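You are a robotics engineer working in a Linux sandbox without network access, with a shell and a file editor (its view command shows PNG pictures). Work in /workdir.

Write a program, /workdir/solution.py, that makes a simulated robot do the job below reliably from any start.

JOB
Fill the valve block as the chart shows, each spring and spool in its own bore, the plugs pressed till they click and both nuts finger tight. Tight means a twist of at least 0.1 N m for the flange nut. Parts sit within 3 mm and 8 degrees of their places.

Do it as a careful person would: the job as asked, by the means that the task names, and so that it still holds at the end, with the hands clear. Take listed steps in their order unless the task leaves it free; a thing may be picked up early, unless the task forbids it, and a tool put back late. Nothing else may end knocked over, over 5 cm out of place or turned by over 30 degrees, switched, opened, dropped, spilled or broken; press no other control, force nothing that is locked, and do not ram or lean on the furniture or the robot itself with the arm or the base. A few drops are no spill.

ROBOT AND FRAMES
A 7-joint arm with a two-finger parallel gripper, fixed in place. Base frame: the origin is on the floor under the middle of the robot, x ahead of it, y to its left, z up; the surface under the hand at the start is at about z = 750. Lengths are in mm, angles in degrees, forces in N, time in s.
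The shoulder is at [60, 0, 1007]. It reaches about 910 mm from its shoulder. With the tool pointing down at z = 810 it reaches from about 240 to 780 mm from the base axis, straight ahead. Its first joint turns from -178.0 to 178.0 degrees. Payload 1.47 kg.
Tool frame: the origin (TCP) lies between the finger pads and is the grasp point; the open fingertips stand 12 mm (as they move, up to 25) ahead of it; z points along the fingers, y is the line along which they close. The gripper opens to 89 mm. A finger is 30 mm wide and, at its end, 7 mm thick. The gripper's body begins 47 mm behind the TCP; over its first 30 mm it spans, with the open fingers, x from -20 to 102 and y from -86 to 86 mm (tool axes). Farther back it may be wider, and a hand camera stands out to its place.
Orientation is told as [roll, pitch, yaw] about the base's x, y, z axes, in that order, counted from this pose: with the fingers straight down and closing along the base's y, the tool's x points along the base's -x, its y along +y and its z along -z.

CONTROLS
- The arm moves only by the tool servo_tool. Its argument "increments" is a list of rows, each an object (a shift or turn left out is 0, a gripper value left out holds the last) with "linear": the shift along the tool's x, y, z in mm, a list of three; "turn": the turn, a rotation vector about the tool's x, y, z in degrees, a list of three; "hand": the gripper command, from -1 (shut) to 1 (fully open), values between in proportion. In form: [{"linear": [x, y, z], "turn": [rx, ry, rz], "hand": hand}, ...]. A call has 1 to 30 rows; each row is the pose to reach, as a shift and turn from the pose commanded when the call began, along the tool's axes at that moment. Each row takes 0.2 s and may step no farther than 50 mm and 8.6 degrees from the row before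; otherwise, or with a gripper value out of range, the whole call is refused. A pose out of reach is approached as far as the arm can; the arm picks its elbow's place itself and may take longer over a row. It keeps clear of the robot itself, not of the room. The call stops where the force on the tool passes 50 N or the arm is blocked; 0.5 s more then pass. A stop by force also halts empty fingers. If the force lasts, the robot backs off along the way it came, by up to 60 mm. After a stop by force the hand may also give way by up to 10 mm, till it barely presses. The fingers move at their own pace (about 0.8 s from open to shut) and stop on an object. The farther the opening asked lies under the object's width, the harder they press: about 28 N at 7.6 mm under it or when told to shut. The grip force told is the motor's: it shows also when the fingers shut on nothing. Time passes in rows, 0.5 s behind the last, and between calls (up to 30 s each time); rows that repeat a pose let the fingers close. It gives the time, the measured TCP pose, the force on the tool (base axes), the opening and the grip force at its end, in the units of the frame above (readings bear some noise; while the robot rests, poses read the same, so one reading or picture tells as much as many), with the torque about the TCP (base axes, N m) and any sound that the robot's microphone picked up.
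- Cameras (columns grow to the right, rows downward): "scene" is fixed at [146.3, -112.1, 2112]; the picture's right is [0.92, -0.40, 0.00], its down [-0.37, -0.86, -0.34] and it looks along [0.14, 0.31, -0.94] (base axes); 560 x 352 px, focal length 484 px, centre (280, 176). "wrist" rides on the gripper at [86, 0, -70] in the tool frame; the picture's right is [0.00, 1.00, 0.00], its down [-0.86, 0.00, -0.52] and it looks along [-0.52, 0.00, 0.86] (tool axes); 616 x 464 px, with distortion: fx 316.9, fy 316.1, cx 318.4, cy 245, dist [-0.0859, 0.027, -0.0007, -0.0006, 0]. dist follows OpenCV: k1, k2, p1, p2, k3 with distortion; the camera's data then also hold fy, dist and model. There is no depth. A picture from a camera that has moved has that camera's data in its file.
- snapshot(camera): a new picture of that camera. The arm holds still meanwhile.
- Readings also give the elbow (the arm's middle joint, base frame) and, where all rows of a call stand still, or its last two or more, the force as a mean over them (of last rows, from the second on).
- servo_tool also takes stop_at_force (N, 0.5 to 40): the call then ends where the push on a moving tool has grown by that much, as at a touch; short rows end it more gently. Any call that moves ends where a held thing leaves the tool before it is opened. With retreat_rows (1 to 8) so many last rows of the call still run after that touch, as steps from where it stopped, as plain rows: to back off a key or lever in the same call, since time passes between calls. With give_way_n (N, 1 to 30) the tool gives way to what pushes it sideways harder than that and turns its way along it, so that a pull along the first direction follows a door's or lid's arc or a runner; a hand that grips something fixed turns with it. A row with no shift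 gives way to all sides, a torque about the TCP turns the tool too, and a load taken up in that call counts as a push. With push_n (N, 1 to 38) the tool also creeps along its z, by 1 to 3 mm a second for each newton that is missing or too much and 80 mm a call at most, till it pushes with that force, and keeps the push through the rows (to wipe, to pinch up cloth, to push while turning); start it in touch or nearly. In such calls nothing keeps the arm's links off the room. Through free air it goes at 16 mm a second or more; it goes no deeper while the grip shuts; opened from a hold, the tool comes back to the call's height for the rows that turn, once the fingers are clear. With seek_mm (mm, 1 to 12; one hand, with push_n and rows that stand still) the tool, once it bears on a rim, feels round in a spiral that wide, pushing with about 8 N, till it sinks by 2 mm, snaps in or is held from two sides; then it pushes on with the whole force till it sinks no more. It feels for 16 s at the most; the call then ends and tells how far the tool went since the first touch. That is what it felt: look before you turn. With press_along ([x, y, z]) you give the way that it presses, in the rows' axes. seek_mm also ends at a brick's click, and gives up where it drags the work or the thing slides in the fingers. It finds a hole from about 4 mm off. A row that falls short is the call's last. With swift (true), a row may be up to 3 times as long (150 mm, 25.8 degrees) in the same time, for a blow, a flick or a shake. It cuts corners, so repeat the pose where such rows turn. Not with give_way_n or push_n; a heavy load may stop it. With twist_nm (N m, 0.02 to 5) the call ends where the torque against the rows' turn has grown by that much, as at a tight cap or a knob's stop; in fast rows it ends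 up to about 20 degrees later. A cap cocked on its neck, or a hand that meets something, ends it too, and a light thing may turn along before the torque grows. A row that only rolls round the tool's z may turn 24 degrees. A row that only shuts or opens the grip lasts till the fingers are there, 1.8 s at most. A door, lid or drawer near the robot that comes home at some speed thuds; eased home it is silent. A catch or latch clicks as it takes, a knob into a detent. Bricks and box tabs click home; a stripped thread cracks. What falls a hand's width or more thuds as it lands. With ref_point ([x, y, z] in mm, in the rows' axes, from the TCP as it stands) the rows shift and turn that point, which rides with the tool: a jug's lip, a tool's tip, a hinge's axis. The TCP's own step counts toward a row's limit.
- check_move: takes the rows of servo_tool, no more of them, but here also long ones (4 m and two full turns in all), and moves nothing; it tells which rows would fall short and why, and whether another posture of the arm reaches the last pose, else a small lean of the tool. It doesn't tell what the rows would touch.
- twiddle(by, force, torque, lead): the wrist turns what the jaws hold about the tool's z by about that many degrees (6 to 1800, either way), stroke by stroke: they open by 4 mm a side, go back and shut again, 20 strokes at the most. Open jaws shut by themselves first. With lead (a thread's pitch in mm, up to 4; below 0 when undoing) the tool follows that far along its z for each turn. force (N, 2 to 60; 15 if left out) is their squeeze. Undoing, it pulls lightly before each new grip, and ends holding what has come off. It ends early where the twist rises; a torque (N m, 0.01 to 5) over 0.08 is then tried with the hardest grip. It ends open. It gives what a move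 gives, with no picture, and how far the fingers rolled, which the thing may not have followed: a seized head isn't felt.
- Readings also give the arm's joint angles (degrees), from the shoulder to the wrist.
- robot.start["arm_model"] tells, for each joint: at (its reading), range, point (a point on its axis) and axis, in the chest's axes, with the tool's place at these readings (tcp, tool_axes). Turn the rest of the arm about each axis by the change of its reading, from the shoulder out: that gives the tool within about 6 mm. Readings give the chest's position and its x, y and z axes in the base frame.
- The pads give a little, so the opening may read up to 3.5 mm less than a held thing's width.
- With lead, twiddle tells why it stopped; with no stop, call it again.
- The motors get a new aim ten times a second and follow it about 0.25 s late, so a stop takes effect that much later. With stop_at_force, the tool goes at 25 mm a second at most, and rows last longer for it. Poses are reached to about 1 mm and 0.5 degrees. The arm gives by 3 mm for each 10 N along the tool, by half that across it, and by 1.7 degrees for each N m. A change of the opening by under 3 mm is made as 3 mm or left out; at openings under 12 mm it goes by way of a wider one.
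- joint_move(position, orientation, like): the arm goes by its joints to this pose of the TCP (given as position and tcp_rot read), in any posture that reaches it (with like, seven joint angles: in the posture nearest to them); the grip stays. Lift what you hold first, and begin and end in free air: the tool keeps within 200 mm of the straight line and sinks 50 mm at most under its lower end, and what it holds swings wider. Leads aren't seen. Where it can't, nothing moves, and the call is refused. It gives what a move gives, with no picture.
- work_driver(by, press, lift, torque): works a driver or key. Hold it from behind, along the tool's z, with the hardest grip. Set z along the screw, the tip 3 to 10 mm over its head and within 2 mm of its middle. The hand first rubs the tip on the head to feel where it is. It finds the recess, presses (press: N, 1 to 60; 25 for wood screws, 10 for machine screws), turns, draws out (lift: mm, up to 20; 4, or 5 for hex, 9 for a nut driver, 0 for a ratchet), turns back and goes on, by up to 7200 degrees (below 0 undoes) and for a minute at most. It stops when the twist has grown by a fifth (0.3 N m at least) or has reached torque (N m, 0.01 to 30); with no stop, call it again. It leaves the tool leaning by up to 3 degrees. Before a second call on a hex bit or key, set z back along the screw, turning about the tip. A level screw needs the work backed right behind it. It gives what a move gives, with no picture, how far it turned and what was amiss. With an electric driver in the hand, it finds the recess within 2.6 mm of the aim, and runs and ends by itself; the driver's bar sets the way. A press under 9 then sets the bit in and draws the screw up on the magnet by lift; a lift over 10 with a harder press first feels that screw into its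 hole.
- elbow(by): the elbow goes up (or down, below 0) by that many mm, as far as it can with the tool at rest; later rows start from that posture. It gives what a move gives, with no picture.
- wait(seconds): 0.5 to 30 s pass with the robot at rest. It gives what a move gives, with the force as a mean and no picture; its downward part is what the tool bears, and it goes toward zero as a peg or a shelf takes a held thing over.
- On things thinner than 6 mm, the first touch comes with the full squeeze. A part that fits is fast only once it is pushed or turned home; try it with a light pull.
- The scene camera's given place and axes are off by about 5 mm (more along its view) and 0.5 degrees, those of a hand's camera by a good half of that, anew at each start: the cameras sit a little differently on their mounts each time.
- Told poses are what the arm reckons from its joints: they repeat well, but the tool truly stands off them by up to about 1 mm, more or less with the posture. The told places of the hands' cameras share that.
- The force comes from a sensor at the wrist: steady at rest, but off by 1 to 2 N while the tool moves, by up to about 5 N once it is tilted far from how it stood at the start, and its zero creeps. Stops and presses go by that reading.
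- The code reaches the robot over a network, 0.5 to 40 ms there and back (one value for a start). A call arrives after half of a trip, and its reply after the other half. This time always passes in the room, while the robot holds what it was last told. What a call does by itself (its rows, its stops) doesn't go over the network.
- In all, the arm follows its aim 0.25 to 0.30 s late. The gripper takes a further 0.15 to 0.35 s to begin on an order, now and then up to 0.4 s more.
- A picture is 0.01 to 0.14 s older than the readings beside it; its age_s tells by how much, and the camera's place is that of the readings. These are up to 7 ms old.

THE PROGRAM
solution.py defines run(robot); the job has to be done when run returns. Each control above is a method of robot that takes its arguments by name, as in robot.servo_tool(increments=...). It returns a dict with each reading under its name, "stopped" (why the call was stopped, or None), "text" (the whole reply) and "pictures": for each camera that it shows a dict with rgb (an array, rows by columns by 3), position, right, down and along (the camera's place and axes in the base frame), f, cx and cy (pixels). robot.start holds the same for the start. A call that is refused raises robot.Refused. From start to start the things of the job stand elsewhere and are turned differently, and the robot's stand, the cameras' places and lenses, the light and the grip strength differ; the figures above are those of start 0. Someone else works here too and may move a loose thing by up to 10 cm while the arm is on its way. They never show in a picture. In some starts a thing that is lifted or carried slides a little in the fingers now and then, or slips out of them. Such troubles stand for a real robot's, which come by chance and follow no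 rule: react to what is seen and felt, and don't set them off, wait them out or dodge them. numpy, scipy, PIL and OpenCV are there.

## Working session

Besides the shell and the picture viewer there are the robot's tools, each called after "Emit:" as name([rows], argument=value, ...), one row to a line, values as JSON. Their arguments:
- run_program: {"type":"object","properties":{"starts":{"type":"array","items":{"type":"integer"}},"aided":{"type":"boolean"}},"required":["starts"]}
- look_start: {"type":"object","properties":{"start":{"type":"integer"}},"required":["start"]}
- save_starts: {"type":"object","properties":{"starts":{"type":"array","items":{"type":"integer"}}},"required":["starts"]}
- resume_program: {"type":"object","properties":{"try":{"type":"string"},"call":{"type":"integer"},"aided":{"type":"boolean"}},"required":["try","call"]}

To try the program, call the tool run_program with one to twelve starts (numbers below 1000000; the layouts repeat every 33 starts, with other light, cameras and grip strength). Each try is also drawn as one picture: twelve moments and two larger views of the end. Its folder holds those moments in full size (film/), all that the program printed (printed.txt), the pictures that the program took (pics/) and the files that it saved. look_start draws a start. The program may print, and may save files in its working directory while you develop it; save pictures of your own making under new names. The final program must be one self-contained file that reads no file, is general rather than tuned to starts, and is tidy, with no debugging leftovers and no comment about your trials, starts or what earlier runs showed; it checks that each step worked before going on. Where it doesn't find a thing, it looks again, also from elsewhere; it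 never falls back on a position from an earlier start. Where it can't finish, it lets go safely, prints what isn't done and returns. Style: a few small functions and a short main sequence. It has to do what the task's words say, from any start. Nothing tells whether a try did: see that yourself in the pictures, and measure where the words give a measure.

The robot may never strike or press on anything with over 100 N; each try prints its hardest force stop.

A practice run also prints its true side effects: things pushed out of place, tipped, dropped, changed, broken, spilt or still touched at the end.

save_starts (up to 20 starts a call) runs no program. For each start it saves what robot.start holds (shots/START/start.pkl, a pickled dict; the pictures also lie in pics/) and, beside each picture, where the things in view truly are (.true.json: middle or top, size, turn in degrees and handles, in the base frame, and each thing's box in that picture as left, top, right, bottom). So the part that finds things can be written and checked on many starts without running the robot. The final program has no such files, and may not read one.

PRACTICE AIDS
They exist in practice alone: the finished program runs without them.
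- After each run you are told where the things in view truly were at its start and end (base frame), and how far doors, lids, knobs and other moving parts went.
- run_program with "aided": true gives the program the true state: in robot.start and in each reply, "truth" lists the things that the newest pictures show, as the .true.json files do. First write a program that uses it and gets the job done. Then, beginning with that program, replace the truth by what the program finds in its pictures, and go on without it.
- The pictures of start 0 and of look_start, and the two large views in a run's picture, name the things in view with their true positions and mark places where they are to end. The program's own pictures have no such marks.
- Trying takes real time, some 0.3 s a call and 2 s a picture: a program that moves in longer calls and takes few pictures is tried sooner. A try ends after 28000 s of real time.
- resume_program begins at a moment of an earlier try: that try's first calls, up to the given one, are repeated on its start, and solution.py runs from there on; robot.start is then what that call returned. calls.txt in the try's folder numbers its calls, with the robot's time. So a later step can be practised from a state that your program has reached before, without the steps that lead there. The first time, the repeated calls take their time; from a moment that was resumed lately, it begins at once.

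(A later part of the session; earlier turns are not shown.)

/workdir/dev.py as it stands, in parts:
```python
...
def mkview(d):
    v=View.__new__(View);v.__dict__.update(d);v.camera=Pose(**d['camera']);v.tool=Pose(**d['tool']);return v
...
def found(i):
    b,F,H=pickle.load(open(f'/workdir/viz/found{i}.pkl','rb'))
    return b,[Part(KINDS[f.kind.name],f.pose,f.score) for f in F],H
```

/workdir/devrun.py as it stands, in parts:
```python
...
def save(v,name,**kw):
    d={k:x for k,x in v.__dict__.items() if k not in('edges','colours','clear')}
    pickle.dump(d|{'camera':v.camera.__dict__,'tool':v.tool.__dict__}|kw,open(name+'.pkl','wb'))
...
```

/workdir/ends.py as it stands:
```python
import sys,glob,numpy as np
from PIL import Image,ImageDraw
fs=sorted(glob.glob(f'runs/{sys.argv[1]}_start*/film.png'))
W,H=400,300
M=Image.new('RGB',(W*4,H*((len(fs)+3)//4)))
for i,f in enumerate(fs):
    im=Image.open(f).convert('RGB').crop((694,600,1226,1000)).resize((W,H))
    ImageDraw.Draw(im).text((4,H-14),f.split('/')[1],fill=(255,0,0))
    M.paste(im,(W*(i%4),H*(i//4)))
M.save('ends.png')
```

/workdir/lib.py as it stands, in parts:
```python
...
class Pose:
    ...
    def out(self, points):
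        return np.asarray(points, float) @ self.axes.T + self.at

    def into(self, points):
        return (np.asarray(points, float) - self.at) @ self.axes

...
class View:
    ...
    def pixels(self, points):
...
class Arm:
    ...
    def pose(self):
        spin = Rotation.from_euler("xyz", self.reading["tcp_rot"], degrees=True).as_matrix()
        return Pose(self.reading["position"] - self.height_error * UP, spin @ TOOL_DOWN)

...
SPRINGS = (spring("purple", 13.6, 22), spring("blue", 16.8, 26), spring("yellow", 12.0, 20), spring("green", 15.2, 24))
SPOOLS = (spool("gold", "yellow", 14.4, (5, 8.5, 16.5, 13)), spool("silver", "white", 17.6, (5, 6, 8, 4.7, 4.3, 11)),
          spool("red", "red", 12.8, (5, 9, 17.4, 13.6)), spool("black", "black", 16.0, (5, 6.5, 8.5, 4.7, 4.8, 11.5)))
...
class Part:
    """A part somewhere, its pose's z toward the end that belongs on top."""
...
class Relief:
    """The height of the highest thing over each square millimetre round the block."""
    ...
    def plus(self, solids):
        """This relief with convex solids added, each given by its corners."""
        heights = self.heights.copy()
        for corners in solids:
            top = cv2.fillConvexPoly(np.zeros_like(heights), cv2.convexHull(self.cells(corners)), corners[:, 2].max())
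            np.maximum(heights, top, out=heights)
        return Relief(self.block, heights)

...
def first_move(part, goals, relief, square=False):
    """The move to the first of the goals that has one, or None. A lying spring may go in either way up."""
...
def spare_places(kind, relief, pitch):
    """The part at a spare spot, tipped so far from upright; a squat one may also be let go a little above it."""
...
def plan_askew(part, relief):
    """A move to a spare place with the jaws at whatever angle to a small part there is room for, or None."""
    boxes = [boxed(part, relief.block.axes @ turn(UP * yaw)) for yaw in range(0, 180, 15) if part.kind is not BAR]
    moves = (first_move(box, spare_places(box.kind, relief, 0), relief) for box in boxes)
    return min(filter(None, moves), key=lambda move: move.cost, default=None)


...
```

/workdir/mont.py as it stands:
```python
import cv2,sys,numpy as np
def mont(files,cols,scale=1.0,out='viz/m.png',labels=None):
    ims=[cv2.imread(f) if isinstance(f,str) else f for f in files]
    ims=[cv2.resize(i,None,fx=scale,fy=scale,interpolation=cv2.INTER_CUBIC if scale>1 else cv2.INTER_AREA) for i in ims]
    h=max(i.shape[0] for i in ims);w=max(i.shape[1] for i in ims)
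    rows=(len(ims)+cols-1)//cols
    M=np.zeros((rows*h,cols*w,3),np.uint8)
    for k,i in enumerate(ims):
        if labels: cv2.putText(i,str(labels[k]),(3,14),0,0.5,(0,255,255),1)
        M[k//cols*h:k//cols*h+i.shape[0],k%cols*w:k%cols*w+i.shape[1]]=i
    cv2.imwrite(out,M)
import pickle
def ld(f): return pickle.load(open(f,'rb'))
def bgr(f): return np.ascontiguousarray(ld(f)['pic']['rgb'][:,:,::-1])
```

Emit:
run_program(starts=[200,201,202,203,204,205,206,207,208,209,210,211])

```text
start 200: the program ran to its end; ended at 1753 s after 838 calls; force stops 0; side effects: none; picture: runs/041_start200/film.png
truly, at the start (base frame, mm): purple spring middle [487.0, 14.0, 761.0], turned 51.0 degrees; gold spool middle [652.0, 102.0, 771.0], turned 60.0 degrees; blue spring middle [391.0, 38.0, 763.0], turned 90.0 degrees; silver spool middle [685.0, -8.0, 769.0], turned 132.0 degrees; yellow spring middle [608.0, -145.0, 766.0], turned -61.0 degrees; green spring middle [700.0, 256.0, 762.0], turned -147.0 degrees; black spool middle [405.0, -116.0, 770.0], turned 4.0 degrees; retaining bar middle [535.0, -265.0, 764.0], turned -90.0 degrees; bore plug middle [453.0, -383.0, 760.0], turned -29.0 degrees; bore plug middle [599.0, -299.0, 760.0], turned -29.0 degrees; bore plug middle [546.0, -34.0, 760.0], turned -55.0 degrees; bore plug middle [467.0, -325.0, 760.0], turned -45.0 degrees; flange nut middle [456.0, -45.0, 755.0], turned 71.0 degrees; flange nut middle [740.0, -251.0, 755.0], turned 129.0 degrees
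truly, at the end (base frame, mm): retaining bar middle [610.0, -39.0, 849.0], turned -90.0 degrees; flange nut middle [610.0, 40.0, 857.0], turned 44.0 degrees; flange nut middle [610.0, -120.0, 857.0], turned 108.0 degrees; valve chart middle [847.0, 49.0, 908.0], turned -85.0 degrees
truly, parts that move: blue mailer right inner wall turns from 90 (shut) to 0 (open) degrees: 0 at the start, 0 to 0 on the way, 0 at the end; blue mailer right wall top turns from 90 (shut) to 0 (open) degrees: 0 at the start, 0 to 0 on the way, 0 at the end; blue mailer right front ear turns from 90 (shut) to 0 (open) degrees: -0 at the start, -0 to -0 on the way, -0 at the end; blue mailer right lid wing turns from 90 (shut) to 0 (open) degrees: 0 at the start, 0 to 0 on the way, 0 at the end; blue mailer right back ear turns from 90 (shut) to 0 (open) degrees: 0 at the start, 0 to 0 on the way, 0 at the end; blue mailer right outer wall turns from 90 (shut) to 0 (open) degrees: -0 at the start, -0 to -0 on the way, -0 at the end
Mishap: there is no way to take hold of the yellow spring.
The valve block is filled, its plugs have clicked and both nuts are tight.

start 201: the program ran to its end; ended at 1617 s after 760 calls; force stops 0; side effects: none; picture: runs/041_start201/film.png
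truly, at the start (base frame, mm): purple spring middle [338.0, 298.0, 761.0], turned -93.0 degrees; gold spool middle [413.0, 482.0, 771.0], turned 67.0 degrees; blue spring middle [401.0, 525.0, 763.0], turned 10.0 degrees; silver spool middle [568.0, 250.0, 769.0], turned 83.0 degrees; yellow spring middle [472.0, 227.0, 760.0], turned 166.0 degrees; red spool middle [389.0, 301.0, 772.0], turned -67.0 degrees; green spring middle [334.0, 576.0, 762.0], turned -169.0 degrees; black spool middle [495.0, 366.0, 758.0], turned 136.0 degrees; retaining bar middle [672.0, 156.0, 764.0], turned -45.0 degrees; bore plug middle [407.0, 360.0, 760.0], turned -114.0 degrees; bore plug middle [493.0, 120.0, 760.0], turned 139.0 degrees; bore plug middle [744.0, 221.0, 760.0], turned 123.0 degrees; bore plug middle [818.0, 180.0, 760.0], turned -23.0 degrees; flange nut middle [688.0, -37.0, 755.0], turned -26.0 degrees; flange nut middle [512.0, 262.0, 755.0], turned -72.0 degrees
truly, at the end (base frame, mm): retaining bar middle [566.0, 367.0, 849.0], turned -45.0 degrees; flange nut middle [622.0, 311.0, 857.0], turned -28.0 degrees; flange nut middle [509.0, 424.0, 857.0], turned -54.0 degrees; valve chart middle [605.0, 580.0, 908.0], turned -47.0 degrees
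truly, parts that move: blue mailer right inner wall turns from 90 (shut) to 0 (open) degrees: 0 at the start, 0 to 0 on the way, 0 at the end; blue mailer right wall top turns from 90 (shut) to 0 (open) degrees: 0 at the start, 0 to 0 on the way, 0 at the end; blue mailer right outer wall turns from 90 (shut) to 0 (open) degrees: -0 at the start, -0 to -0 on the way, -0 at the end
The valve block is filled, its plugs have clicked and both nuts are tight.

start 202: the program ran to its end; ended at 1586 s after 732 calls; force stops 0; side effects: none; picture: runs/041_start202/film.png
truly, at the start (base frame, mm): purple spring middle [393.0, 562.0, 761.0], turned 0.0 degrees; gold spool middle [206.0, 462.0, 775.0], turned 109.0 degrees; blue spring middle [4.0, 591.0, 763.0], turned -3.0 degrees; silver spool middle [469.0, 505.0, 769.0], turned -166.0 degrees; red spool middle [257.0, 440.0, 772.0], turned 87.0 degrees; green spring middle [324.0, 573.0, 768.0], turned 165.0 degrees; black spool middle [209.0, 372.0, 770.0], turned -86.0 degrees; retaining bar middle [495.0, 262.0, 764.0], turned -45.0 degrees; bore plug middle [668.0, 476.0, 760.0], turned -113.0 degrees; bore plug middle [278.0, 387.0, 760.0], turned -148.0 degrees; bore plug middle [600.0, 163.0, 760.0], turned 135.0 degrees; bore plug middle [659.0, 260.0, 760.0], turned 109.0 degrees; flange nut middle [286.0, 596.0, 755.0], turned 160.0 degrees; flange nut middle [377.0, 238.0, 755.0], turned -46.0 degrees
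truly, at the end (base frame, mm): retaining bar middle [389.0, 474.0, 849.0], turned 135.0 degrees; flange nut middle [332.0, 530.0, 857.0], turned 127.0 degrees; flange nut middle [445.0, 417.0, 857.0], turned -58.0 degrees; valve chart middle [517.0, 695.0, 908.0], turned -41.0 degrees
truly, parts that move: blue mailer right inner wall turns from 90 (shut) to 0 (open) degrees: 0 at the start, 0 to 0 on the way, 0 at the end; blue mailer right wall top turns from 90 (shut) to 0 (open) degrees: 0 at the start, 0 to 0 on the way, 0 at the end; blue mailer right front ear turns from 90 (shut) to 0 (open) degrees: -0 at the start, -0 to -0 on the way, -0 at the end; blue mailer right outer wall turns from 90 (shut) to 0 (open) degrees: -0 at the start, -0 to -0 on the way, -0 at the end; blue mailer right back ear turns from 90 (shut) to 0 (open) degrees: 0 at the start, 0 to 0 on the way, 0 at the end
The valve block is filled, its plugs have clicked and both nuts are tight.

start 203: the program ran to its end; ended at 1668 s after 775 calls; force stops 0; side effects: none; picture: runs/041_start203/film.png
truly, at the start (base frame, mm): purple spring middle [222.0, 503.0, 761.0], turned 141.0 degrees; gold spool middle [534.0, 325.0, 771.0], turned 150.0 degrees; blue spring middle [286.0, 403.0, 763.0], turned -46.0 degrees; silver spool middle [612.0, 277.0, 769.0], turned 36.0 degrees; yellow spring middle [498.0, 549.0, 760.0], turned -23.0 degrees; red spool middle [311.0, 384.0, 772.0], turned -49.0 degrees; green spring middle [422.0, 272.0, 762.0], turned -68.0 degrees; black spool middle [232.0, 554.0, 770.0], turned -150.0 degrees; retaining bar middle [707.0, 191.0, 764.0], turned -45.0 degrees; bore plug middle [514.0, 195.0, 760.0], turned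 45.0 degrees; bore plug middle [730.0, 358.0, 760.0], turned -142.0 degrees; bore plug middle [752.0, 243.0, 760.0], turned -149.0 degrees; bore plug middle [719.0, 296.0, 760.0], turned 54.0 degrees; flange nut middle [480.0, 382.0, 755.0], turned 58.0 degrees; flange nut middle [834.0, 199.0, 755.0], turned 31.0 degrees; seal kit middle [226.0, 665.0, 759.0], turned 41.0 degrees
truly, at the end (base frame, mm): retaining bar middle [600.0, 403.0, 849.0], turned -45.0 degrees; flange nut middle [544.0, 460.0, 857.0], turned -11.0 degrees; flange nut middle [658.0, 346.0, 857.0], turned 32.0 degrees; valve chart middle [815.0, 532.0, 908.0], turned -29.0 degrees
truly, parts that move: blue mailer right inner wall turns from 90 (shut) to 0 (open) degrees: 0 at the start, 0 to 0 on the way, 0 at the end; blue mailer right wall top turns from 90 (shut) to 0 (open) degrees: 0 at the start, 0 to 0 on the way, 0 at the end; blue mailer right back ear turns from 90 (shut) to 0 (open) degrees: 0 at the start, 0 to 0 on the way, 0 at the end; blue mailer right outer wall turns from 90 (shut) to 0 (open) degrees: -0 at the start, -0 to -0 on the way, -0 at the end; blue mailer right lid wing turns from 90 (shut) to 0 (open) degrees: 0 at the start, 0 to 0 on the way, 0 at the end; blue mailer right front ear turns from 90 (shut) to 0 (open) degrees: -0 at the start, -0 to -0 on the way, -0 at the end; blue mailer back wall turns from 90 (shut) to 0 (open) degrees: -0 at the start, -0 to -0 on the way, -0 at the end
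The valve block is filled, its plugs have clicked and both nuts are tight.

start 204: the program ran to its end; ended at 1658 s after 756 calls; force stops 0; side effects: none; picture: runs/041_start204/film.png
truly, at the start (base frame, mm): purple spring middle [531.0, 271.0, 761.0], turned -117.0 degrees; gold spool middle [524.0, 230.0, 771.0], turned -83.0 degrees; blue spring middle [566.0, 259.0, 758.0], turned -91.0 degrees; silver spool middle [393.0, 632.0, 769.0], turned 177.0 degrees; yellow spring middle [488.0, 215.0, 760.0], turned -136.0 degrees; red spool middle [447.0, 230.0, 772.0], turned 21.0 degrees; green spring middle [410.0, 346.0, 762.0], turned -179.0 degrees; black spool middle [599.0, 93.0, 770.0], turned -41.0 degrees; retaining bar middle [535.0, 35.0, 764.0], turned -90.0 degrees; bore plug middle [510.0, 175.0, 760.0], turned 154.0 degrees; bore plug middle [406.0, 12.0, 760.0], turned 167.0 degrees; bore plug middle [616.0, -61.0, 760.0], turned 115.0 degrees; bore plug middle [719.0, 88.0, 760.0], turned -2.0 degrees; flange nut middle [467.0, 330.0, 755.0], turned -152.0 degrees; flange nut middle [568.0, 308.0, 755.0], turned 137.0 degrees
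truly, at the end (base frame, mm): retaining bar middle [609.0, 261.0, 849.0], turned -90.0 degrees; flange nut middle [610.0, 340.0, 857.0], turned 155.0 degrees; flange nut middle [610.0, 180.0, 857.0], turned -43.0 degrees; valve chart middle [807.0, 363.0, 908.0], turned -69.0 degrees
truly, parts that move: blue mailer right inner wall turns from 90 (shut) to 0 (open) degrees: 0 at the start, 0 to 0 on the way, 0 at the end
The valve block is filled, its plugs have clicked and both nuts are tight.

start 205: the program ran to its end; ended at 1573 s after 726 calls; force stops 0; side effects: none; picture: runs/041_start205/film.png
truly, at the start (base frame, mm): gold spool middle [365.0, 329.0, 771.0], turned 122.0 degrees; blue spring middle [473.0, 244.0, 763.0], turned 128.0 degrees; silver spool middle [421.0, 141.0, 769.0], turned 41.0 degrees; yellow spring middle [427.0, 269.0, 760.0], turned -109.0 degrees; red spool middle [583.0, 421.0, 772.0], turned -73.0 degrees; green spring middle [351.0, 377.0, 762.0], turned -58.0 degrees; black spool middle [346.0, 498.0, 770.0], turned -161.0 degrees; retaining bar middle [485.0, -15.0, 764.0], turned -90.0 degrees; bore plug middle [629.0, 213.0, 760.0], turned 140.0 degrees; bore plug middle [324.0, 110.0, 760.0], turned -89.0 degrees; bore plug middle [364.0, -173.0, 760.0], turned -148.0 degrees; bore plug middle [568.0, 26.0, 760.0], turned -46.0 degrees; flange nut middle [644.0, 114.0, 755.0], turned -40.0 degrees; flange nut middle [396.0, 43.0, 755.0], turned 16.0 degrees
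truly, at the end (base frame, mm): retaining bar middle [559.0, 210.0, 849.0], turned 90.0 degrees; flange nut middle [560.0, 290.0, 857.0], turned 108.0 degrees; flange nut middle [560.0, 130.0, 857.0], turned 4.0 degrees; valve chart middle [816.0, 223.0, 908.0], turned -98.0 degrees
truly, parts that move: blue mailer right inner wall turns from 90 (shut) to 0 (open) degrees: 0 at the start, 0 to 0 on the way, 0 at the end; blue mailer right wall top turns from 90 (shut) to 0 (open) degrees: 0 at the start, 0 to 0 on the way, 0 at the end; blue mailer right back ear turns from 90 (shut) to 0 (open) degrees: 0 at the start, 0 to 0 on the way, 0 at the end; blue mailer right outer wall turns from 90 (shut) to 0 (open) degrees: -0 at the start, -0 to -0 on the way, -0 at the end; blue mailer right front ear turns from 90 (shut) to 0 (open) degrees: -0 at the start, -0 to -0 on the way, -0 at the end; blue mailer right lid wing turns from 90 (shut) to 0 (open) degrees: 0 at the start, 0 to 0 on the way, 0 at the end
The valve block is filled, its plugs have clicked and both nuts are tight.

start 206: the program ran to its end; ended at 1620 s after 766 calls; force stops 0; side effects: none; picture: runs/041_start206/film.png
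truly, at the start (base frame, mm): purple spring middle [386.0, 298.0, 761.0], turned 4.0 degrees; gold spool middle [223.0, 562.0, 771.0], turned -159.0 degrees; blue spring middle [471.0, 294.0, 763.0], turned 33.0 degrees; silver spool middle [179.0, 494.0, 769.0], turned 79.0 degrees; yellow spring middle [325.0, 487.0, 760.0], turned -71.0 degrees; red spool middle [453.0, 471.0, 772.0], turned -121.0 degrees; green spring middle [662.0, 202.0, 762.0], turned 132.0 degrees; black spool middle [253.0, 322.0, 770.0], turned 156.0 degrees; retaining bar middle [636.0, 120.0, 764.0], turned -45.0 degrees; bore plug middle [333.0, 229.0, 760.0], turned -160.0 degrees; bore plug middle [568.0, 422.0, 760.0], turned -28.0 degrees; bore plug middle [663.0, -34.0, 760.0], turned 153.0 degrees; bore plug middle [530.0, 231.0, 760.0], turned -173.0 degrees; flange nut middle [442.0, 208.0, 755.0], turned -161.0 degrees; flange nut middle [408.0, 241.0, 755.0], turned 38.0 degrees
truly, at the end (base frame, mm): retaining bar middle [531.0, 332.0, 849.0], turned -45.0 degrees; flange nut middle [587.0, 276.0, 857.0], turned 170.0 degrees; flange nut middle [474.0, 389.0, 857.0], turned 27.0 degrees; valve chart middle [697.0, 516.0, 908.0], turned -52.0 degrees
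The valve block is filled, its plugs have clicked and both nuts are tight.

start 207: the program ran to its end; ended at 1852 s after 919 calls; force stops 0; side effects: none; picture: runs/041_start207/film.png
truly, at the start (base frame, mm): purple spring middle [419.0, 271.0, 761.0], turned 63.0 degrees; gold spool middle [440.0, 457.0, 771.0], turned -72.0 degrees; blue spring middle [499.0, 190.0, 763.0], turned 75.0 degrees; silver spool middle [366.0, 291.0, 769.0], turned -72.0 degrees; red spool middle [463.0, 516.0, 772.0], turned 154.0 degrees; green spring middle [480.0, 340.0, 762.0], turned 114.0 degrees; black spool middle [515.0, 300.0, 770.0], turned -138.0 degrees; retaining bar middle [707.0, 120.0, 764.0], turned -45.0 degrees; bore plug middle [650.0, 73.0, 760.0], turned 99.0 degrees; bore plug middle [706.0, 336.0, 760.0], turned -115.0 degrees; bore plug middle [551.0, 201.0, 760.0], turned -61.0 degrees; bore plug middle [743.0, 181.0, 760.0], turned 109.0 degrees; flange nut middle [615.0, 205.0, 755.0], turned -43.0 degrees
truly, at the end (base frame, mm): retaining bar middle [601.0, 332.0, 849.0], turned -45.0 degrees; flange nut middle [658.0, 276.0, 857.0], turned -71.0 degrees; flange nut middle [544.0, 389.0, 857.0], turned -1.0 degrees; valve chart middle [681.0, 562.0, 908.0], turned -41.0 degrees
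truly, parts that move: blue mailer right inner wall turns from 90 (shut) to 0 (open) degrees: 0 at the start, 0 to 0 on the way, 0 at the end; blue mailer right wall top turns from 90 (shut) to 0 (open) degrees: 0 at the start, 0 to 0 on the way, 0 at the end; blue mailer right back ear turns from 90 (shut) to 0 (open) degrees: 0 at the start, 0 to 0 on the way, 0 at the end; blue mailer right outer wall turns from 90 (shut) to 0 (open) degrees: -0 at the start, -0 to -0 on the way, -0 at the end; blue mailer right front ear turns from 90 (shut) to 0 (open) degrees: -0 at the start, -0 to -0 on the way, -0 at the end; blue mailer right lid wing turns from 90 (shut) to 0 (open) degrees: 0 at the start, 0 to 0 on the way, 0 at the end
Mishap: the silver spool slipped out of the fingers.
Mishap: the silver spool slipped out of the fingers.
The valve block is filled, its plugs have clicked and both nuts are tight.

start 208: the program ran to its end; ended at 1569 s after 749 calls; force stops 0; side effects: none; picture: runs/041_start208/film.png
truly, at the start (base frame, mm): purple spring middle [513.0, 224.0, 761.0], turned 108.0 degrees; gold spool middle [615.0, 209.0, 771.0], turned 96.0 degrees; blue spring middle [546.0, 283.0, 763.0], turned -161.0 degrees; silver spool middle [530.0, 542.0, 769.0], turned 16.0 degrees; yellow spring middle [290.0, 507.0, 760.0], turned -30.0 degrees; red spool middle [456.0, 522.0, 772.0], turned 25.0 degrees; green spring middle [321.0, 343.0, 762.0], turned 138.0 degrees; black spool middle [482.0, 278.0, 770.0], turned -81.0 degrees; retaining bar middle [707.0, 120.0, 764.0], turned -45.0 degrees; bore plug middle [437.0, 254.0, 760.0], turned 86.0 degrees; bore plug middle [469.0, 442.0, 760.0], turned 105.0 degrees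; bore plug middle [723.0, 1.0, 760.0], turned 168.0 degrees; bore plug middle [611.0, 125.0, 760.0], turned -63.0 degrees; flange nut middle [847.0, 23.0, 755.0], turned -4.0 degrees; flange nut middle [540.0, 130.0, 755.0], turned 162.0 degrees
truly, at the end (base frame, mm): retaining bar middle [601.0, 332.0, 849.0], turned -45.0 degrees; flange nut middle [658.0, 276.0, 857.0], turned -8.0 degrees; flange nut middle [544.0, 389.0, 857.0], turned 170.0 degrees; valve chart middle [783.0, 401.0, 908.0], turned -37.0 degrees
truly, parts that move: blue mailer right inner wall turns from 90 (shut) to 0 (open) degrees: 0 at the start, 0 to 0 on the way, 0 at the end
The valve block is filled, its plugs have clicked and both nuts are tight.

start 209: the program ran to its end; ended at 1572 s after 737 calls; force stops 0; side effects: none; picture: runs/041_start209/film.png
truly, at the start (base frame, mm): purple spring middle [480.0, 242.0, 761.0], turned -146.0 degrees; gold spool middle [506.0, 457.0, 777.0], turned 137.0 degrees; blue spring middle [476.0, 582.0, 763.0], turned -134.0 degrees; silver spool middle [331.0, 628.0, 769.0], turned -124.0 degrees; yellow spring middle [699.0, 444.0, 760.0], turned -122.0 degrees; red spool middle [275.0, 442.0, 772.0], turned -64.0 degrees; green spring middle [312.0, 663.0, 762.0], turned 127.0 degrees; black spool middle [479.0, 379.0, 770.0], turned 149.0 degrees; retaining bar middle [707.0, 191.0, 764.0], turned -45.0 degrees; bore plug middle [640.0, 476.0, 760.0], turned 170.0 degrees; bore plug middle [729.0, 404.0, 760.0], turned -19.0 degrees; bore plug middle [528.0, 298.0, 760.0], turned -86.0 degrees; bore plug middle [510.0, 180.0, 760.0], turned -22.0 degrees; flange nut middle [615.0, 271.0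, 755.0], turned 133.0 degrees; flange nut middle [604.0, 168.0, 755.0], turned -179.0 degrees
truly, at the end (base frame, mm): retaining bar middle [601.0, 403.0, 849.0], turned -45.0 degrees; flange nut middle [544.0, 460.0, 857.0], turned 107.0 degrees; flange nut middle [658.0, 346.0, 857.0], turned 149.0 degrees; valve chart middle [769.0, 570.0, 908.0], turned -43.0 degrees
truly, parts that move: blue mailer right inner wall turns from 90 (shut) to 0 (open) degrees: 0 at the start, 0 to 0 on the way, 0 at the end; blue mailer right wall top turns from 90 (shut) to 0 (open) degrees: 0 at the start, 0 to 0 on the way, 0 at the end; blue mailer right back ear turns from 90 (shut) to 0 (open) degrees: 0 at the start, 0 to 0 on the way, 0 at the end; blue mailer right outer wall turns from 90 (shut) to 0 (open) degrees: -0 at the start, -0 to -0 on the way, -0 at the end; blue mailer right front ear turns from 90 (shut) to 0 (open) degrees: -0 at the start, -0 to -0 on the way, -0 at the end
The valve block is filled, its plugs have clicked and both nuts are tight.

start 210: the program ran to its end; ended at 2172 s after 1067 calls; force stops 0; side effects: none; picture: runs/041_start210/film.png
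truly, at the start (base frame, mm): purple spring middle [448.0, 425.0, 757.0], turned 121.0 degrees; gold spool middle [491.0, 504.0, 771.0], turned -123.0 degrees; blue spring middle [639.0, 116.0, 763.0], turned -141.0 degrees; silver spool middle [642.0, 338.0, 769.0], turned -22.0 degrees; yellow spring middle [630.0, 443.0, 760.0], turned -8.0 degrees; red spool middle [432.0, 510.0, 772.0], turned 99.0 degrees; green spring middle [489.0, 124.0, 762.0], turned 42.0 degrees; black spool middle [447.0, 355.0, 758.0], turned -90.0 degrees; retaining bar middle [485.0, -115.0, 764.0], turned -90.0 degrees; bore plug middle [390.0, 176.0, 760.0], turned -151.0 degrees; bore plug middle [576.0, -125.0, 760.0], turned 117.0 degrees; bore plug middle [419.0, 81.0, 760.0], turned 42.0 degrees; bore plug middle [625.0, -8.0, 760.0], turned 37.0 degrees; flange nut middle [437.0, 154.0, 755.0], turned -144.0 degrees; flange nut middle [516.0, 67.0, 755.0], turned 27.0 degrees; seal kit middle [480.0, 560.0, 759.0], turned -4.0 degrees
truly, at the end (base frame, mm): retaining bar middle [559.0, 110.0, 849.0], turned 90.0 degrees; flange nut middle [560.0, 190.0, 857.0], turned -12.0 degrees; flange nut middle [560.0, 30.0, 857.0], turned -58.0 degrees; valve chart middle [785.0, 64.0, 908.0], turned -92.0 degrees
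Mishap: the hand did not get where it was going.
Mishap: the purple spring slipped out of the fingers.
Mishap: the red spool slipped out of the fingers.
Mishap: the flange nut slipped out of the fingers.
The valve block is filled, its plugs have clicked and both nuts are tight.

start 211: the program ran to its end; ended at 1672 s after 817 calls; force stops 0; side effects: none; picture: runs/041_start211/film.png
truly, at the start (base frame, mm): purple spring middle [102.0, 544.0, 761.0], turned -84.0 degrees; gold spool middle [141.0, 434.0, 771.0], turned -178.0 degrees; blue spring middle [-69.0, 701.0, 763.0], turned 38.0 degrees; silver spool middle [374.0, 506.0, 769.0], turned -160.0 degrees; yellow spring middle [126.0, 790.0, 760.0], turned -120.0 degrees; red spool middle [-27.0, 509.0, 772.0], turned -16.0 degrees; green spring middle [273.0, 432.0, 762.0], turned 102.0 degrees; black spool middle [141.0, 681.0, 770.0], turned -105.0 degrees; retaining bar middle [353.0, 332.0, 764.0], turned -45.0 degrees; bore plug middle [344.0, 169.0, 760.0], turned -91.0 degrees; bore plug middle [497.0, 337.0, 760.0], turned 91.0 degrees; bore plug middle [325.0, 557.0, 760.0], turned -154.0 degrees; bore plug middle [497.0, 212.0, 760.0], turned 74.0 degrees; flange nut middle [229.0, 371.0, 755.0], turned -108.0 degrees; flange nut middle [275.0, 305.0, 755.0], turned 98.0 degrees; valve chart middle [451.0, 665.0, 908.0], turned -47.0 degrees
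truly, at the end (base frame, mm): retaining bar middle [247.0, 545.0, 849.0], turned -45.0 degrees; flange nut middle [304.0, 488.0, 857.0], turned -136.0 degrees; flange nut middle [191.0, 601.0, 857.0], turned 77.0 degrees; valve chart middle [451.0, 665.0, 908.0], turned -47.0 degrees
truly, parts that move: blue mailer right inner wall turns from 90 (shut) to 0 (open) degrees: 0 at the start, 0 to 0 on the way, 0 at the end; blue mailer right wall top turns from 90 (shut) to 0 (open) degrees: 0 at the start, 0 to 0 on the way, 0 at the end; blue mailer right back ear turns from 90 (shut) to 0 (open) degrees: 0 at the start, 0 to 0 on the way, 0 at the end; blue mailer right outer wall turns from 90 (shut) to 0 (open) degrees: -0 at the start, -0 to -0 on the way, -0 at the end; blue mailer right front ear turns from 90 (shut) to 0 (open) degrees: -0 at the start, -0 to -0 on the way, -0 at the end; blue mailer right lid wing turns from 90 (shut) to 0 (open) degrees: 0 at the start, 0 to 0 on the way, 0 at the end
Mishap: the yellow spring slipped out of the fingers.
The valve block is filled, its plugs have clicked and both nuts are tight.
```

```bash
cd /workdir; python bores.py 041 "{200:((610,40),(610,-120)),201:((509,424),(622,311)),202:((332,530),(445,417)),203:((544,460),(658,346)),204:((610,340),(610,180)),205:((560,290),(560,130)),206:((474,389),(587,276)),207:((544,389),(658,276)),208:((544,389),(658,276)),209:((544,460),(658,346)),210:((560,190),(560,30)),211:((191,601),(304,488))}" | tr '\n' ' '; python ends.py 041
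```

```text
200 10 201 8 202 8 203 8 204 8 205 8 206 9 207 11 208 9 209 9 210 12 211 10 
```

View /workdir/bores.png

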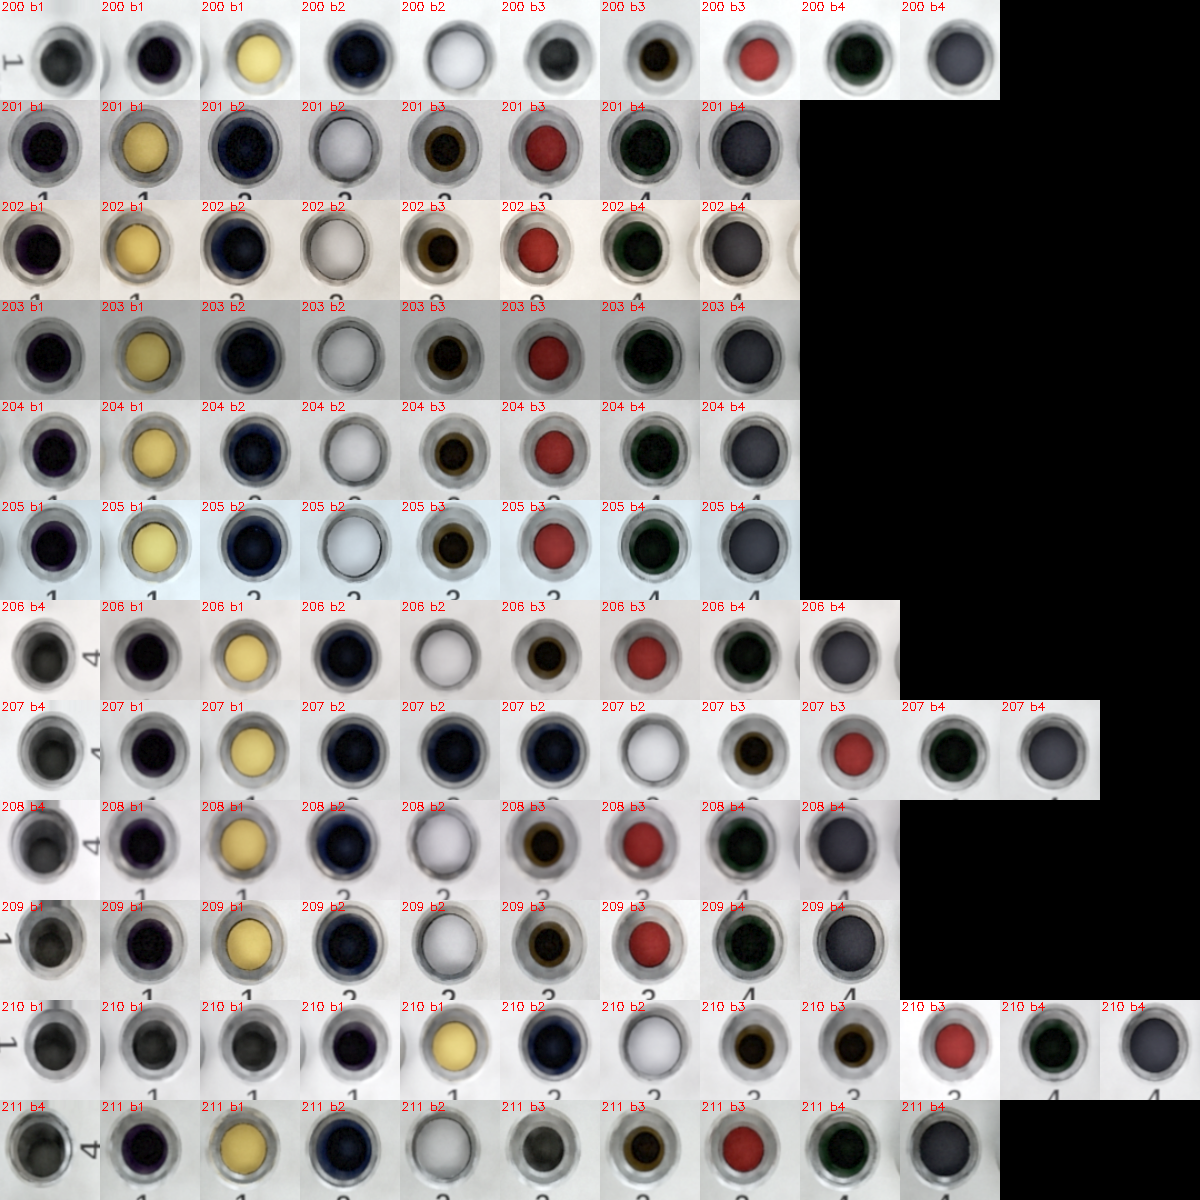

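View /workdir/ends.png

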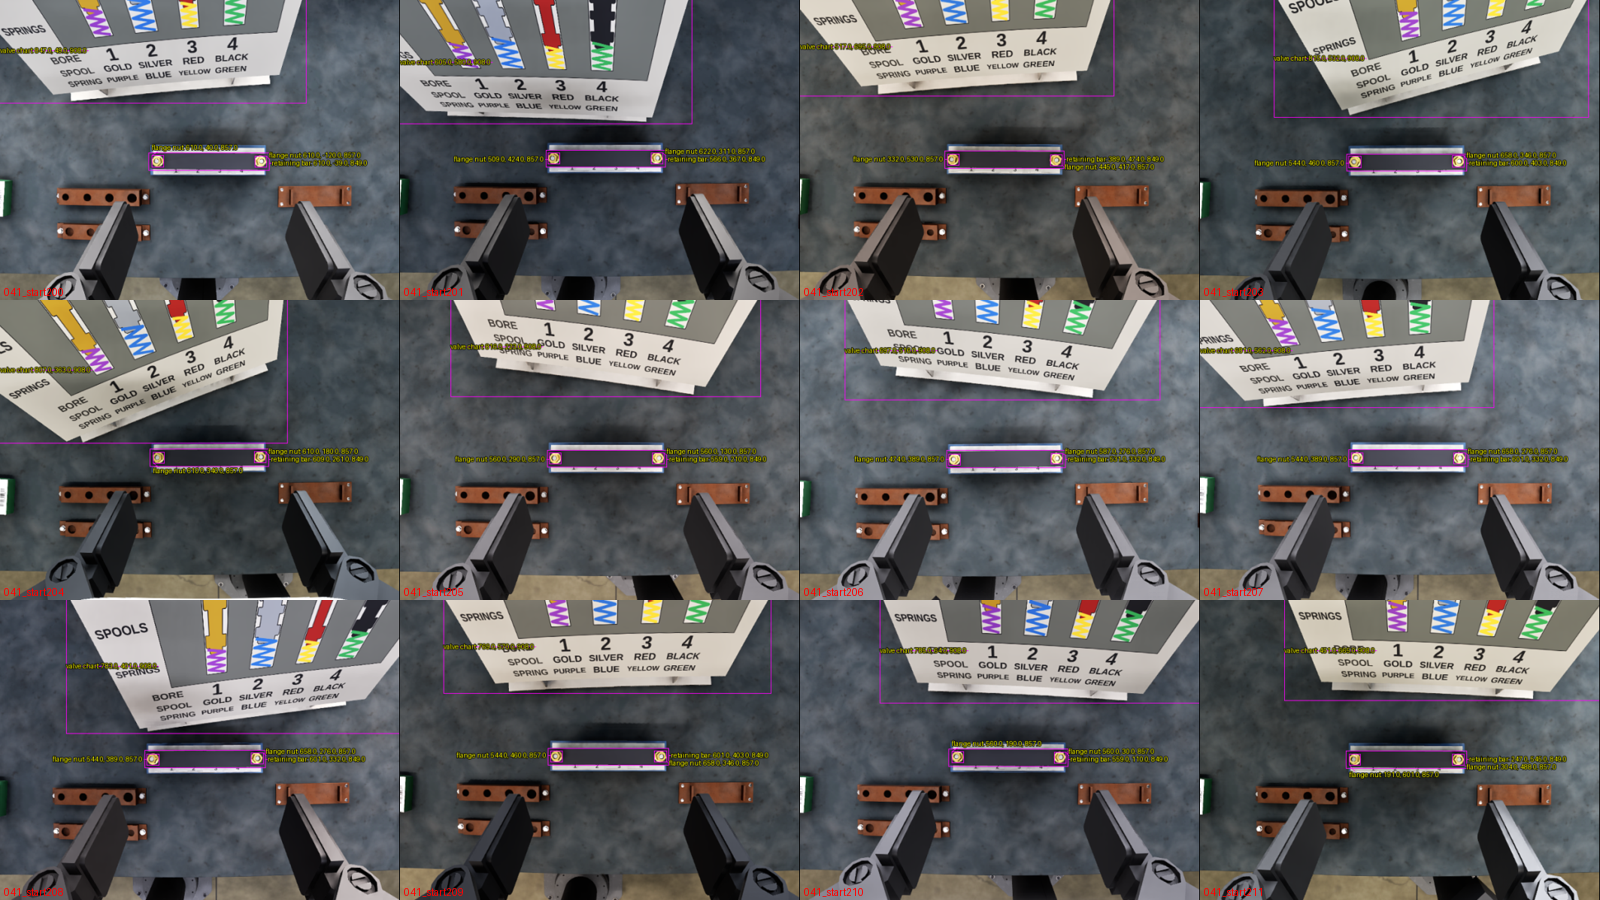

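```bash
cd /workdir && cat plugs.py | head -40
```

```text
import sys,glob,json,numpy as np,cv2
from PIL import Image
import lib
ends=eval(sys.argv[2]);tiles=[]
for s,(a,b) in ends.items():
    a,b=np.array(a,float),np.array(b,float);m=(a+b)/2;u=(b-a)/np.linalg.norm(b-a)
    blk=lib.Pose(np.r_[m,834.],lib.turn(lib.UP*lib.bearing(u)))
    best=None
    for f in sorted(glob.glob(f'runs/{sys.argv[1]}_start{s}/pics/*_wrist.json'),key=lambda f:int(f.split('/')[-1].split('_')[0]))[-16:]:
        j=json.load(open(f));j['rgb']=np.array(Image.open(f[:-4]+'png').convert('RGB'));v=lib.View(j)
        e=blk.into(v.camera.at);px=v.pixels(blk.out([[-70,0,6],[70,0,6]]))
        if (px>5).all() and (px<[610,400]).all():
            sc=abs(e[1])/np.linalg.norm(e)
            if best is None or sc>=best[0]-0.02: best=(sc,v,np.sign(e[1]))
    _,v,sg=best
    x,z=np.meshgrid(np.arange(-100,100,.4),np.arange(40,-20,-.4))
    t=v.sample(v.rgb,blk.out(np.stack([x,0*x+sg*10,z],-1)))
    t=np.ascontiguousarray(t);cv2.putText(t,str(s),(2,14),0,0.5,(255,0,0),1);tiles.append(t)
Image.fromarray(np.vstack([np.hstack(tiles[i:i+3]) for i in range(0,len(tiles),3)])).save('plugs.png')
```

```bash
cd /workdir && python plugs.py 041 "{200:((610,40),(610,-120)),201:((509,424),(622,311)),202:((332,530),(445,417)),203:((544,460),(658,346)),204:((610,340),(610,180)),205:((560,290),(560,130)),206:((474,389),(587,276)),207:((544,389),(658,276)),208:((544,389),(658,276)),209:((544,460),(658,346)),210:((560,190),(560,30)),211:((191,601),(304,488))}"; grep -n -A34 -m1 "drop_in( yellow" runs/037_start101/log.txt | grep -v "look [0-9]" | cut -c1-200; grep -m2 "<yellow spring" runs/037_start101/log.txt
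```

```text
153:drop_in( yellow spring 18.00) call 281 t428
156- look_closely -> <yellow spring [105.   -1.8 -68. ] ax1.00 s0.68 err[0.4 0.9 0. ]t0>
157- first_move -> None
158- move_aside( <yellow spring [105.   -1.8 -68. ] ax1.00 s0.68 err[0.4 0.9 0. ]t0>) call 291 t443
159-  first_move -> None
160-  first_move -> None
161-  first_move -> None
162-  TROUBLE there is no way to take hold of the yellow spring
163- TROUBLE there is no way to take hold of the yellow spring
164-free_hand() call 291 t443
165-   . servo_tool {'stop_at_force': 3.0} [17.1  0.5 24.3] [-0.9, 0.0, -0.3] [0.01, -0.07, 0.0] gap 0.0 stopped in row 8: the force on the tool changed by as much as was asked; the commanded pose now
166-  lower -> 4.20
167- feel_bore -> 0.20
169- in block: []
170- colour [59.057, 0.211, 0.075]
171-check_bore -> False
172-drop_in( yellow spring 18.00) call 303 t488
175- look_closely -> <yellow spring [105.6  -1.8 -68. ] ax1.00 s0.62 err[0.4 0.3 0. ]t0>
176- first_move -> <move c5.3 lean 8/8 side 165/90 grip 12,4 goal [18.  0.  2.]>
177- take( <yellow spring [105.6  -1.8 -68. ] ax1.00 s0.62 err[0.4 0.3 0. ]t0> <move c5.3 lean 8/8 side 165/90 grip 12,4 goal [18.  0.  2.]>) call 312 t500
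178-  . elbow {'by': 300} [112.8  28.   54. ] [-0.6, 0.1, -0.5] [-0.02, -0.07, 0.0] gap 20.6  {'out of reach, approached as far as the arm can': 'row 1'} [-19.2, 28.8, 5.6, 91.3, -3.4, 60.2, 2.3]
180-  lower -> 0.70
181- lower -> 0.34
182-   . servo_tool {'stop_at_force': 3.0} [18.2 -0.3 24.4] [-0.8, 0.1, 0.0] [-0.01, -0.04, 0.01] gap 0.0 stopped in row 8: the force on the tool changed by as much as was asked; the commanded pose no
183-  lower -> 4.30
184- feel_bore -> 0.30
186- in block: [('yellow sp', [18.8, -0.4], 764.0, 0)]
187- colour [34.019, 0.811, 0.088]
   <yellow spring [106.   -1.4 -66.2] ax1.00 s0.64>
    <yellow spring [106.1  -1.4 -66.8] ax1.00 s0.68>
```

View /workdir/plugs.png

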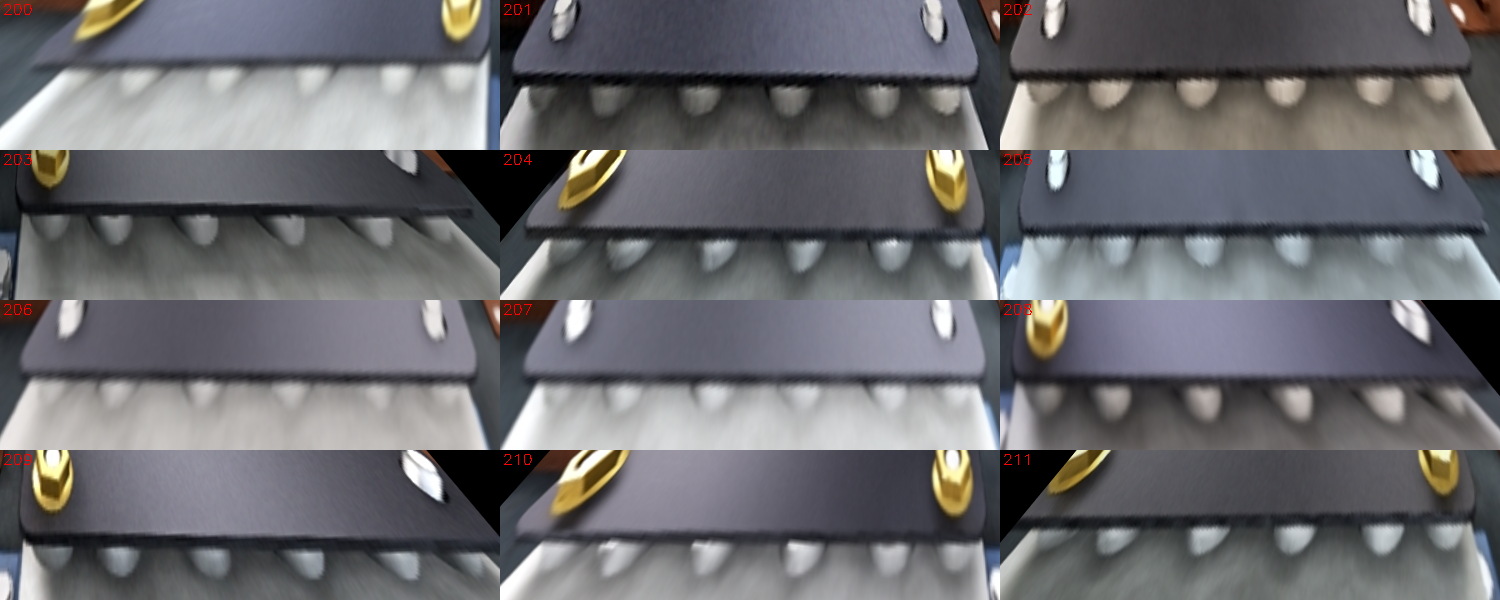

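```bash
cd /workdir && grep -h "look_closely -> <yellow spring \[10" runs/0*_start{2,35,68,101}/log.txt 2>/dev/null | cut -c1-110; cat > t50.py <<'EOF'
from dev import *
import sys
b,F,H=found(2);k=SPRINGS[2]
others=[p for p in F if p.kind not in (SPRINGS[0],SPRINGS[1],SPRINGS[2],SPOOLS[0],SPOOLS[1])]
R=Relief(b,H.astype(np.float32)).plus([s for p in others for s in p.solids])
print([(p.kind.name,b.into(p.pose.at).round(1)) for p in F if np.linalg.norm(b.into(p.pose.at)[:2]-[105,0])<90])
goals=[Part(k,Pose(b.out([18,0,h+10]),b.axes)) for h in (-11,-8,-4,0,2,4,6,8,10)]
for y in eval(sys.argv[1]):
    row=[]
    for x in (104,104.5,105,105.5,106):
        p=Part(k,Pose(b.out([x,y,-68]),b.axes))
        m=first_move(p,spare_places(k,R,0),R)
        row.append('A' if m else 'k' if plan_askew(p,R) else '-')
    print(y,row,flush=True)
EOF
export OMP_NUM_THREADS=1 OPENBLAS_NUM_THREADS=1; (timeout 560 python t50.py "(-3,-2.2)" > t50a.txt &); timeout 560 python t50.py "(-1.5,-0.7)" > t50b.txt; sleep 5; cat t50a.txt t50b.txt
```

```text
 look_closely -> <yellow spring [105.   -2.1 -68. ] ax1.00 s0.68 err[-0.2 -0.2  0. ]t0>
 look_closely -> <yellow spring [105.   -1.8 -68. ] ax1.00 s0.68 err[0.4 0.9 0. ]t0>
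 look_closely -> <yellow spring [105.6  -1.8 -68. ] ax1.00 s0.62 err[0.4 0.3 0. ]t0>
[('yellow spring', array([105.4,  -2.6, -66. ]))]
-3 ['-', '-', '-', 'A', 'A']
[('yellow spring', array([105.4,  -2.6, -66. ]))]
-1.5 ['-', '-', '-', 'A', 'A']
-0.7 ['-', '-', 'A', 'A', 'A']
```

```bash
cd /workdir && cat > t51.py <<'EOF'
from dev import *
from PIL import Image
tiles=[]
for f in sorted(glob.glob('runs/037_start101/v*.pkl')):
    d=pickle.load(open(f,'rb'))
    if not d['block']: continue
    v=mkview(d);b=Pose(**d['block']);at=b.out([103,-1,-62]);e=b.into(v.camera.at)
    px=v.pixels(at)
    if e[0]>110 and np.linalg.norm(v.camera.at-at)<260 and 30<px[0]<580 and 30<px[1]<430:
        im=cv2.resize(cv2.getRectSubPix(v.rgb,(90,90),tuple(map(float,px))),None,fx=4,fy=4,interpolation=cv2.INTER_CUBIC)
        cv2.putText(im,f[-8:-4]+str(e.round()),(2,14),0,0.5,(255,0,0),1);tiles.append(im)
print(len(tiles));Image.fromarray(np.hstack(tiles[:4])).save('m.png')
EOF
python t51.py
```

```text
12
```

View /workdir/m.png

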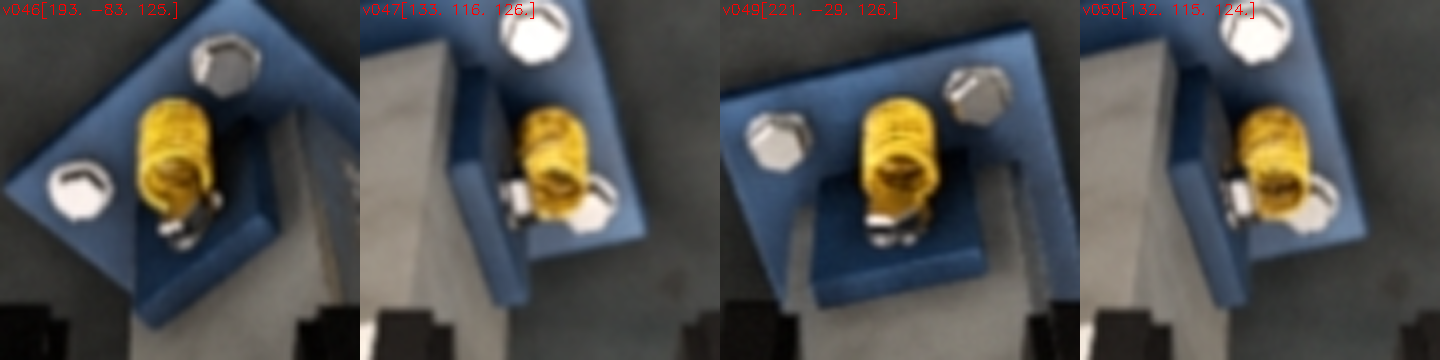

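```bash
cd /workdir && cat t50a.txt; python - <<'EOF'
from dev import *
for f in sorted(glob.glob('runs/037_start101/v*.pkl'))[20:24]:
    d=pickle.load(open(f,'rb'))
    t=[t for t in d['truth'] if t['name']=='yellow spring']
    if t: print(t[0], Pose(**d['block']).into(t[0]['centre']), d['block']['at'])
EOF
```

```text
[('yellow spring', array([105.4,  -2.6, -66. ]))]
-3 ['-', '-', '-', 'A', 'A']
-2.2 ['-', '-', '-', 'A', 'A']
```

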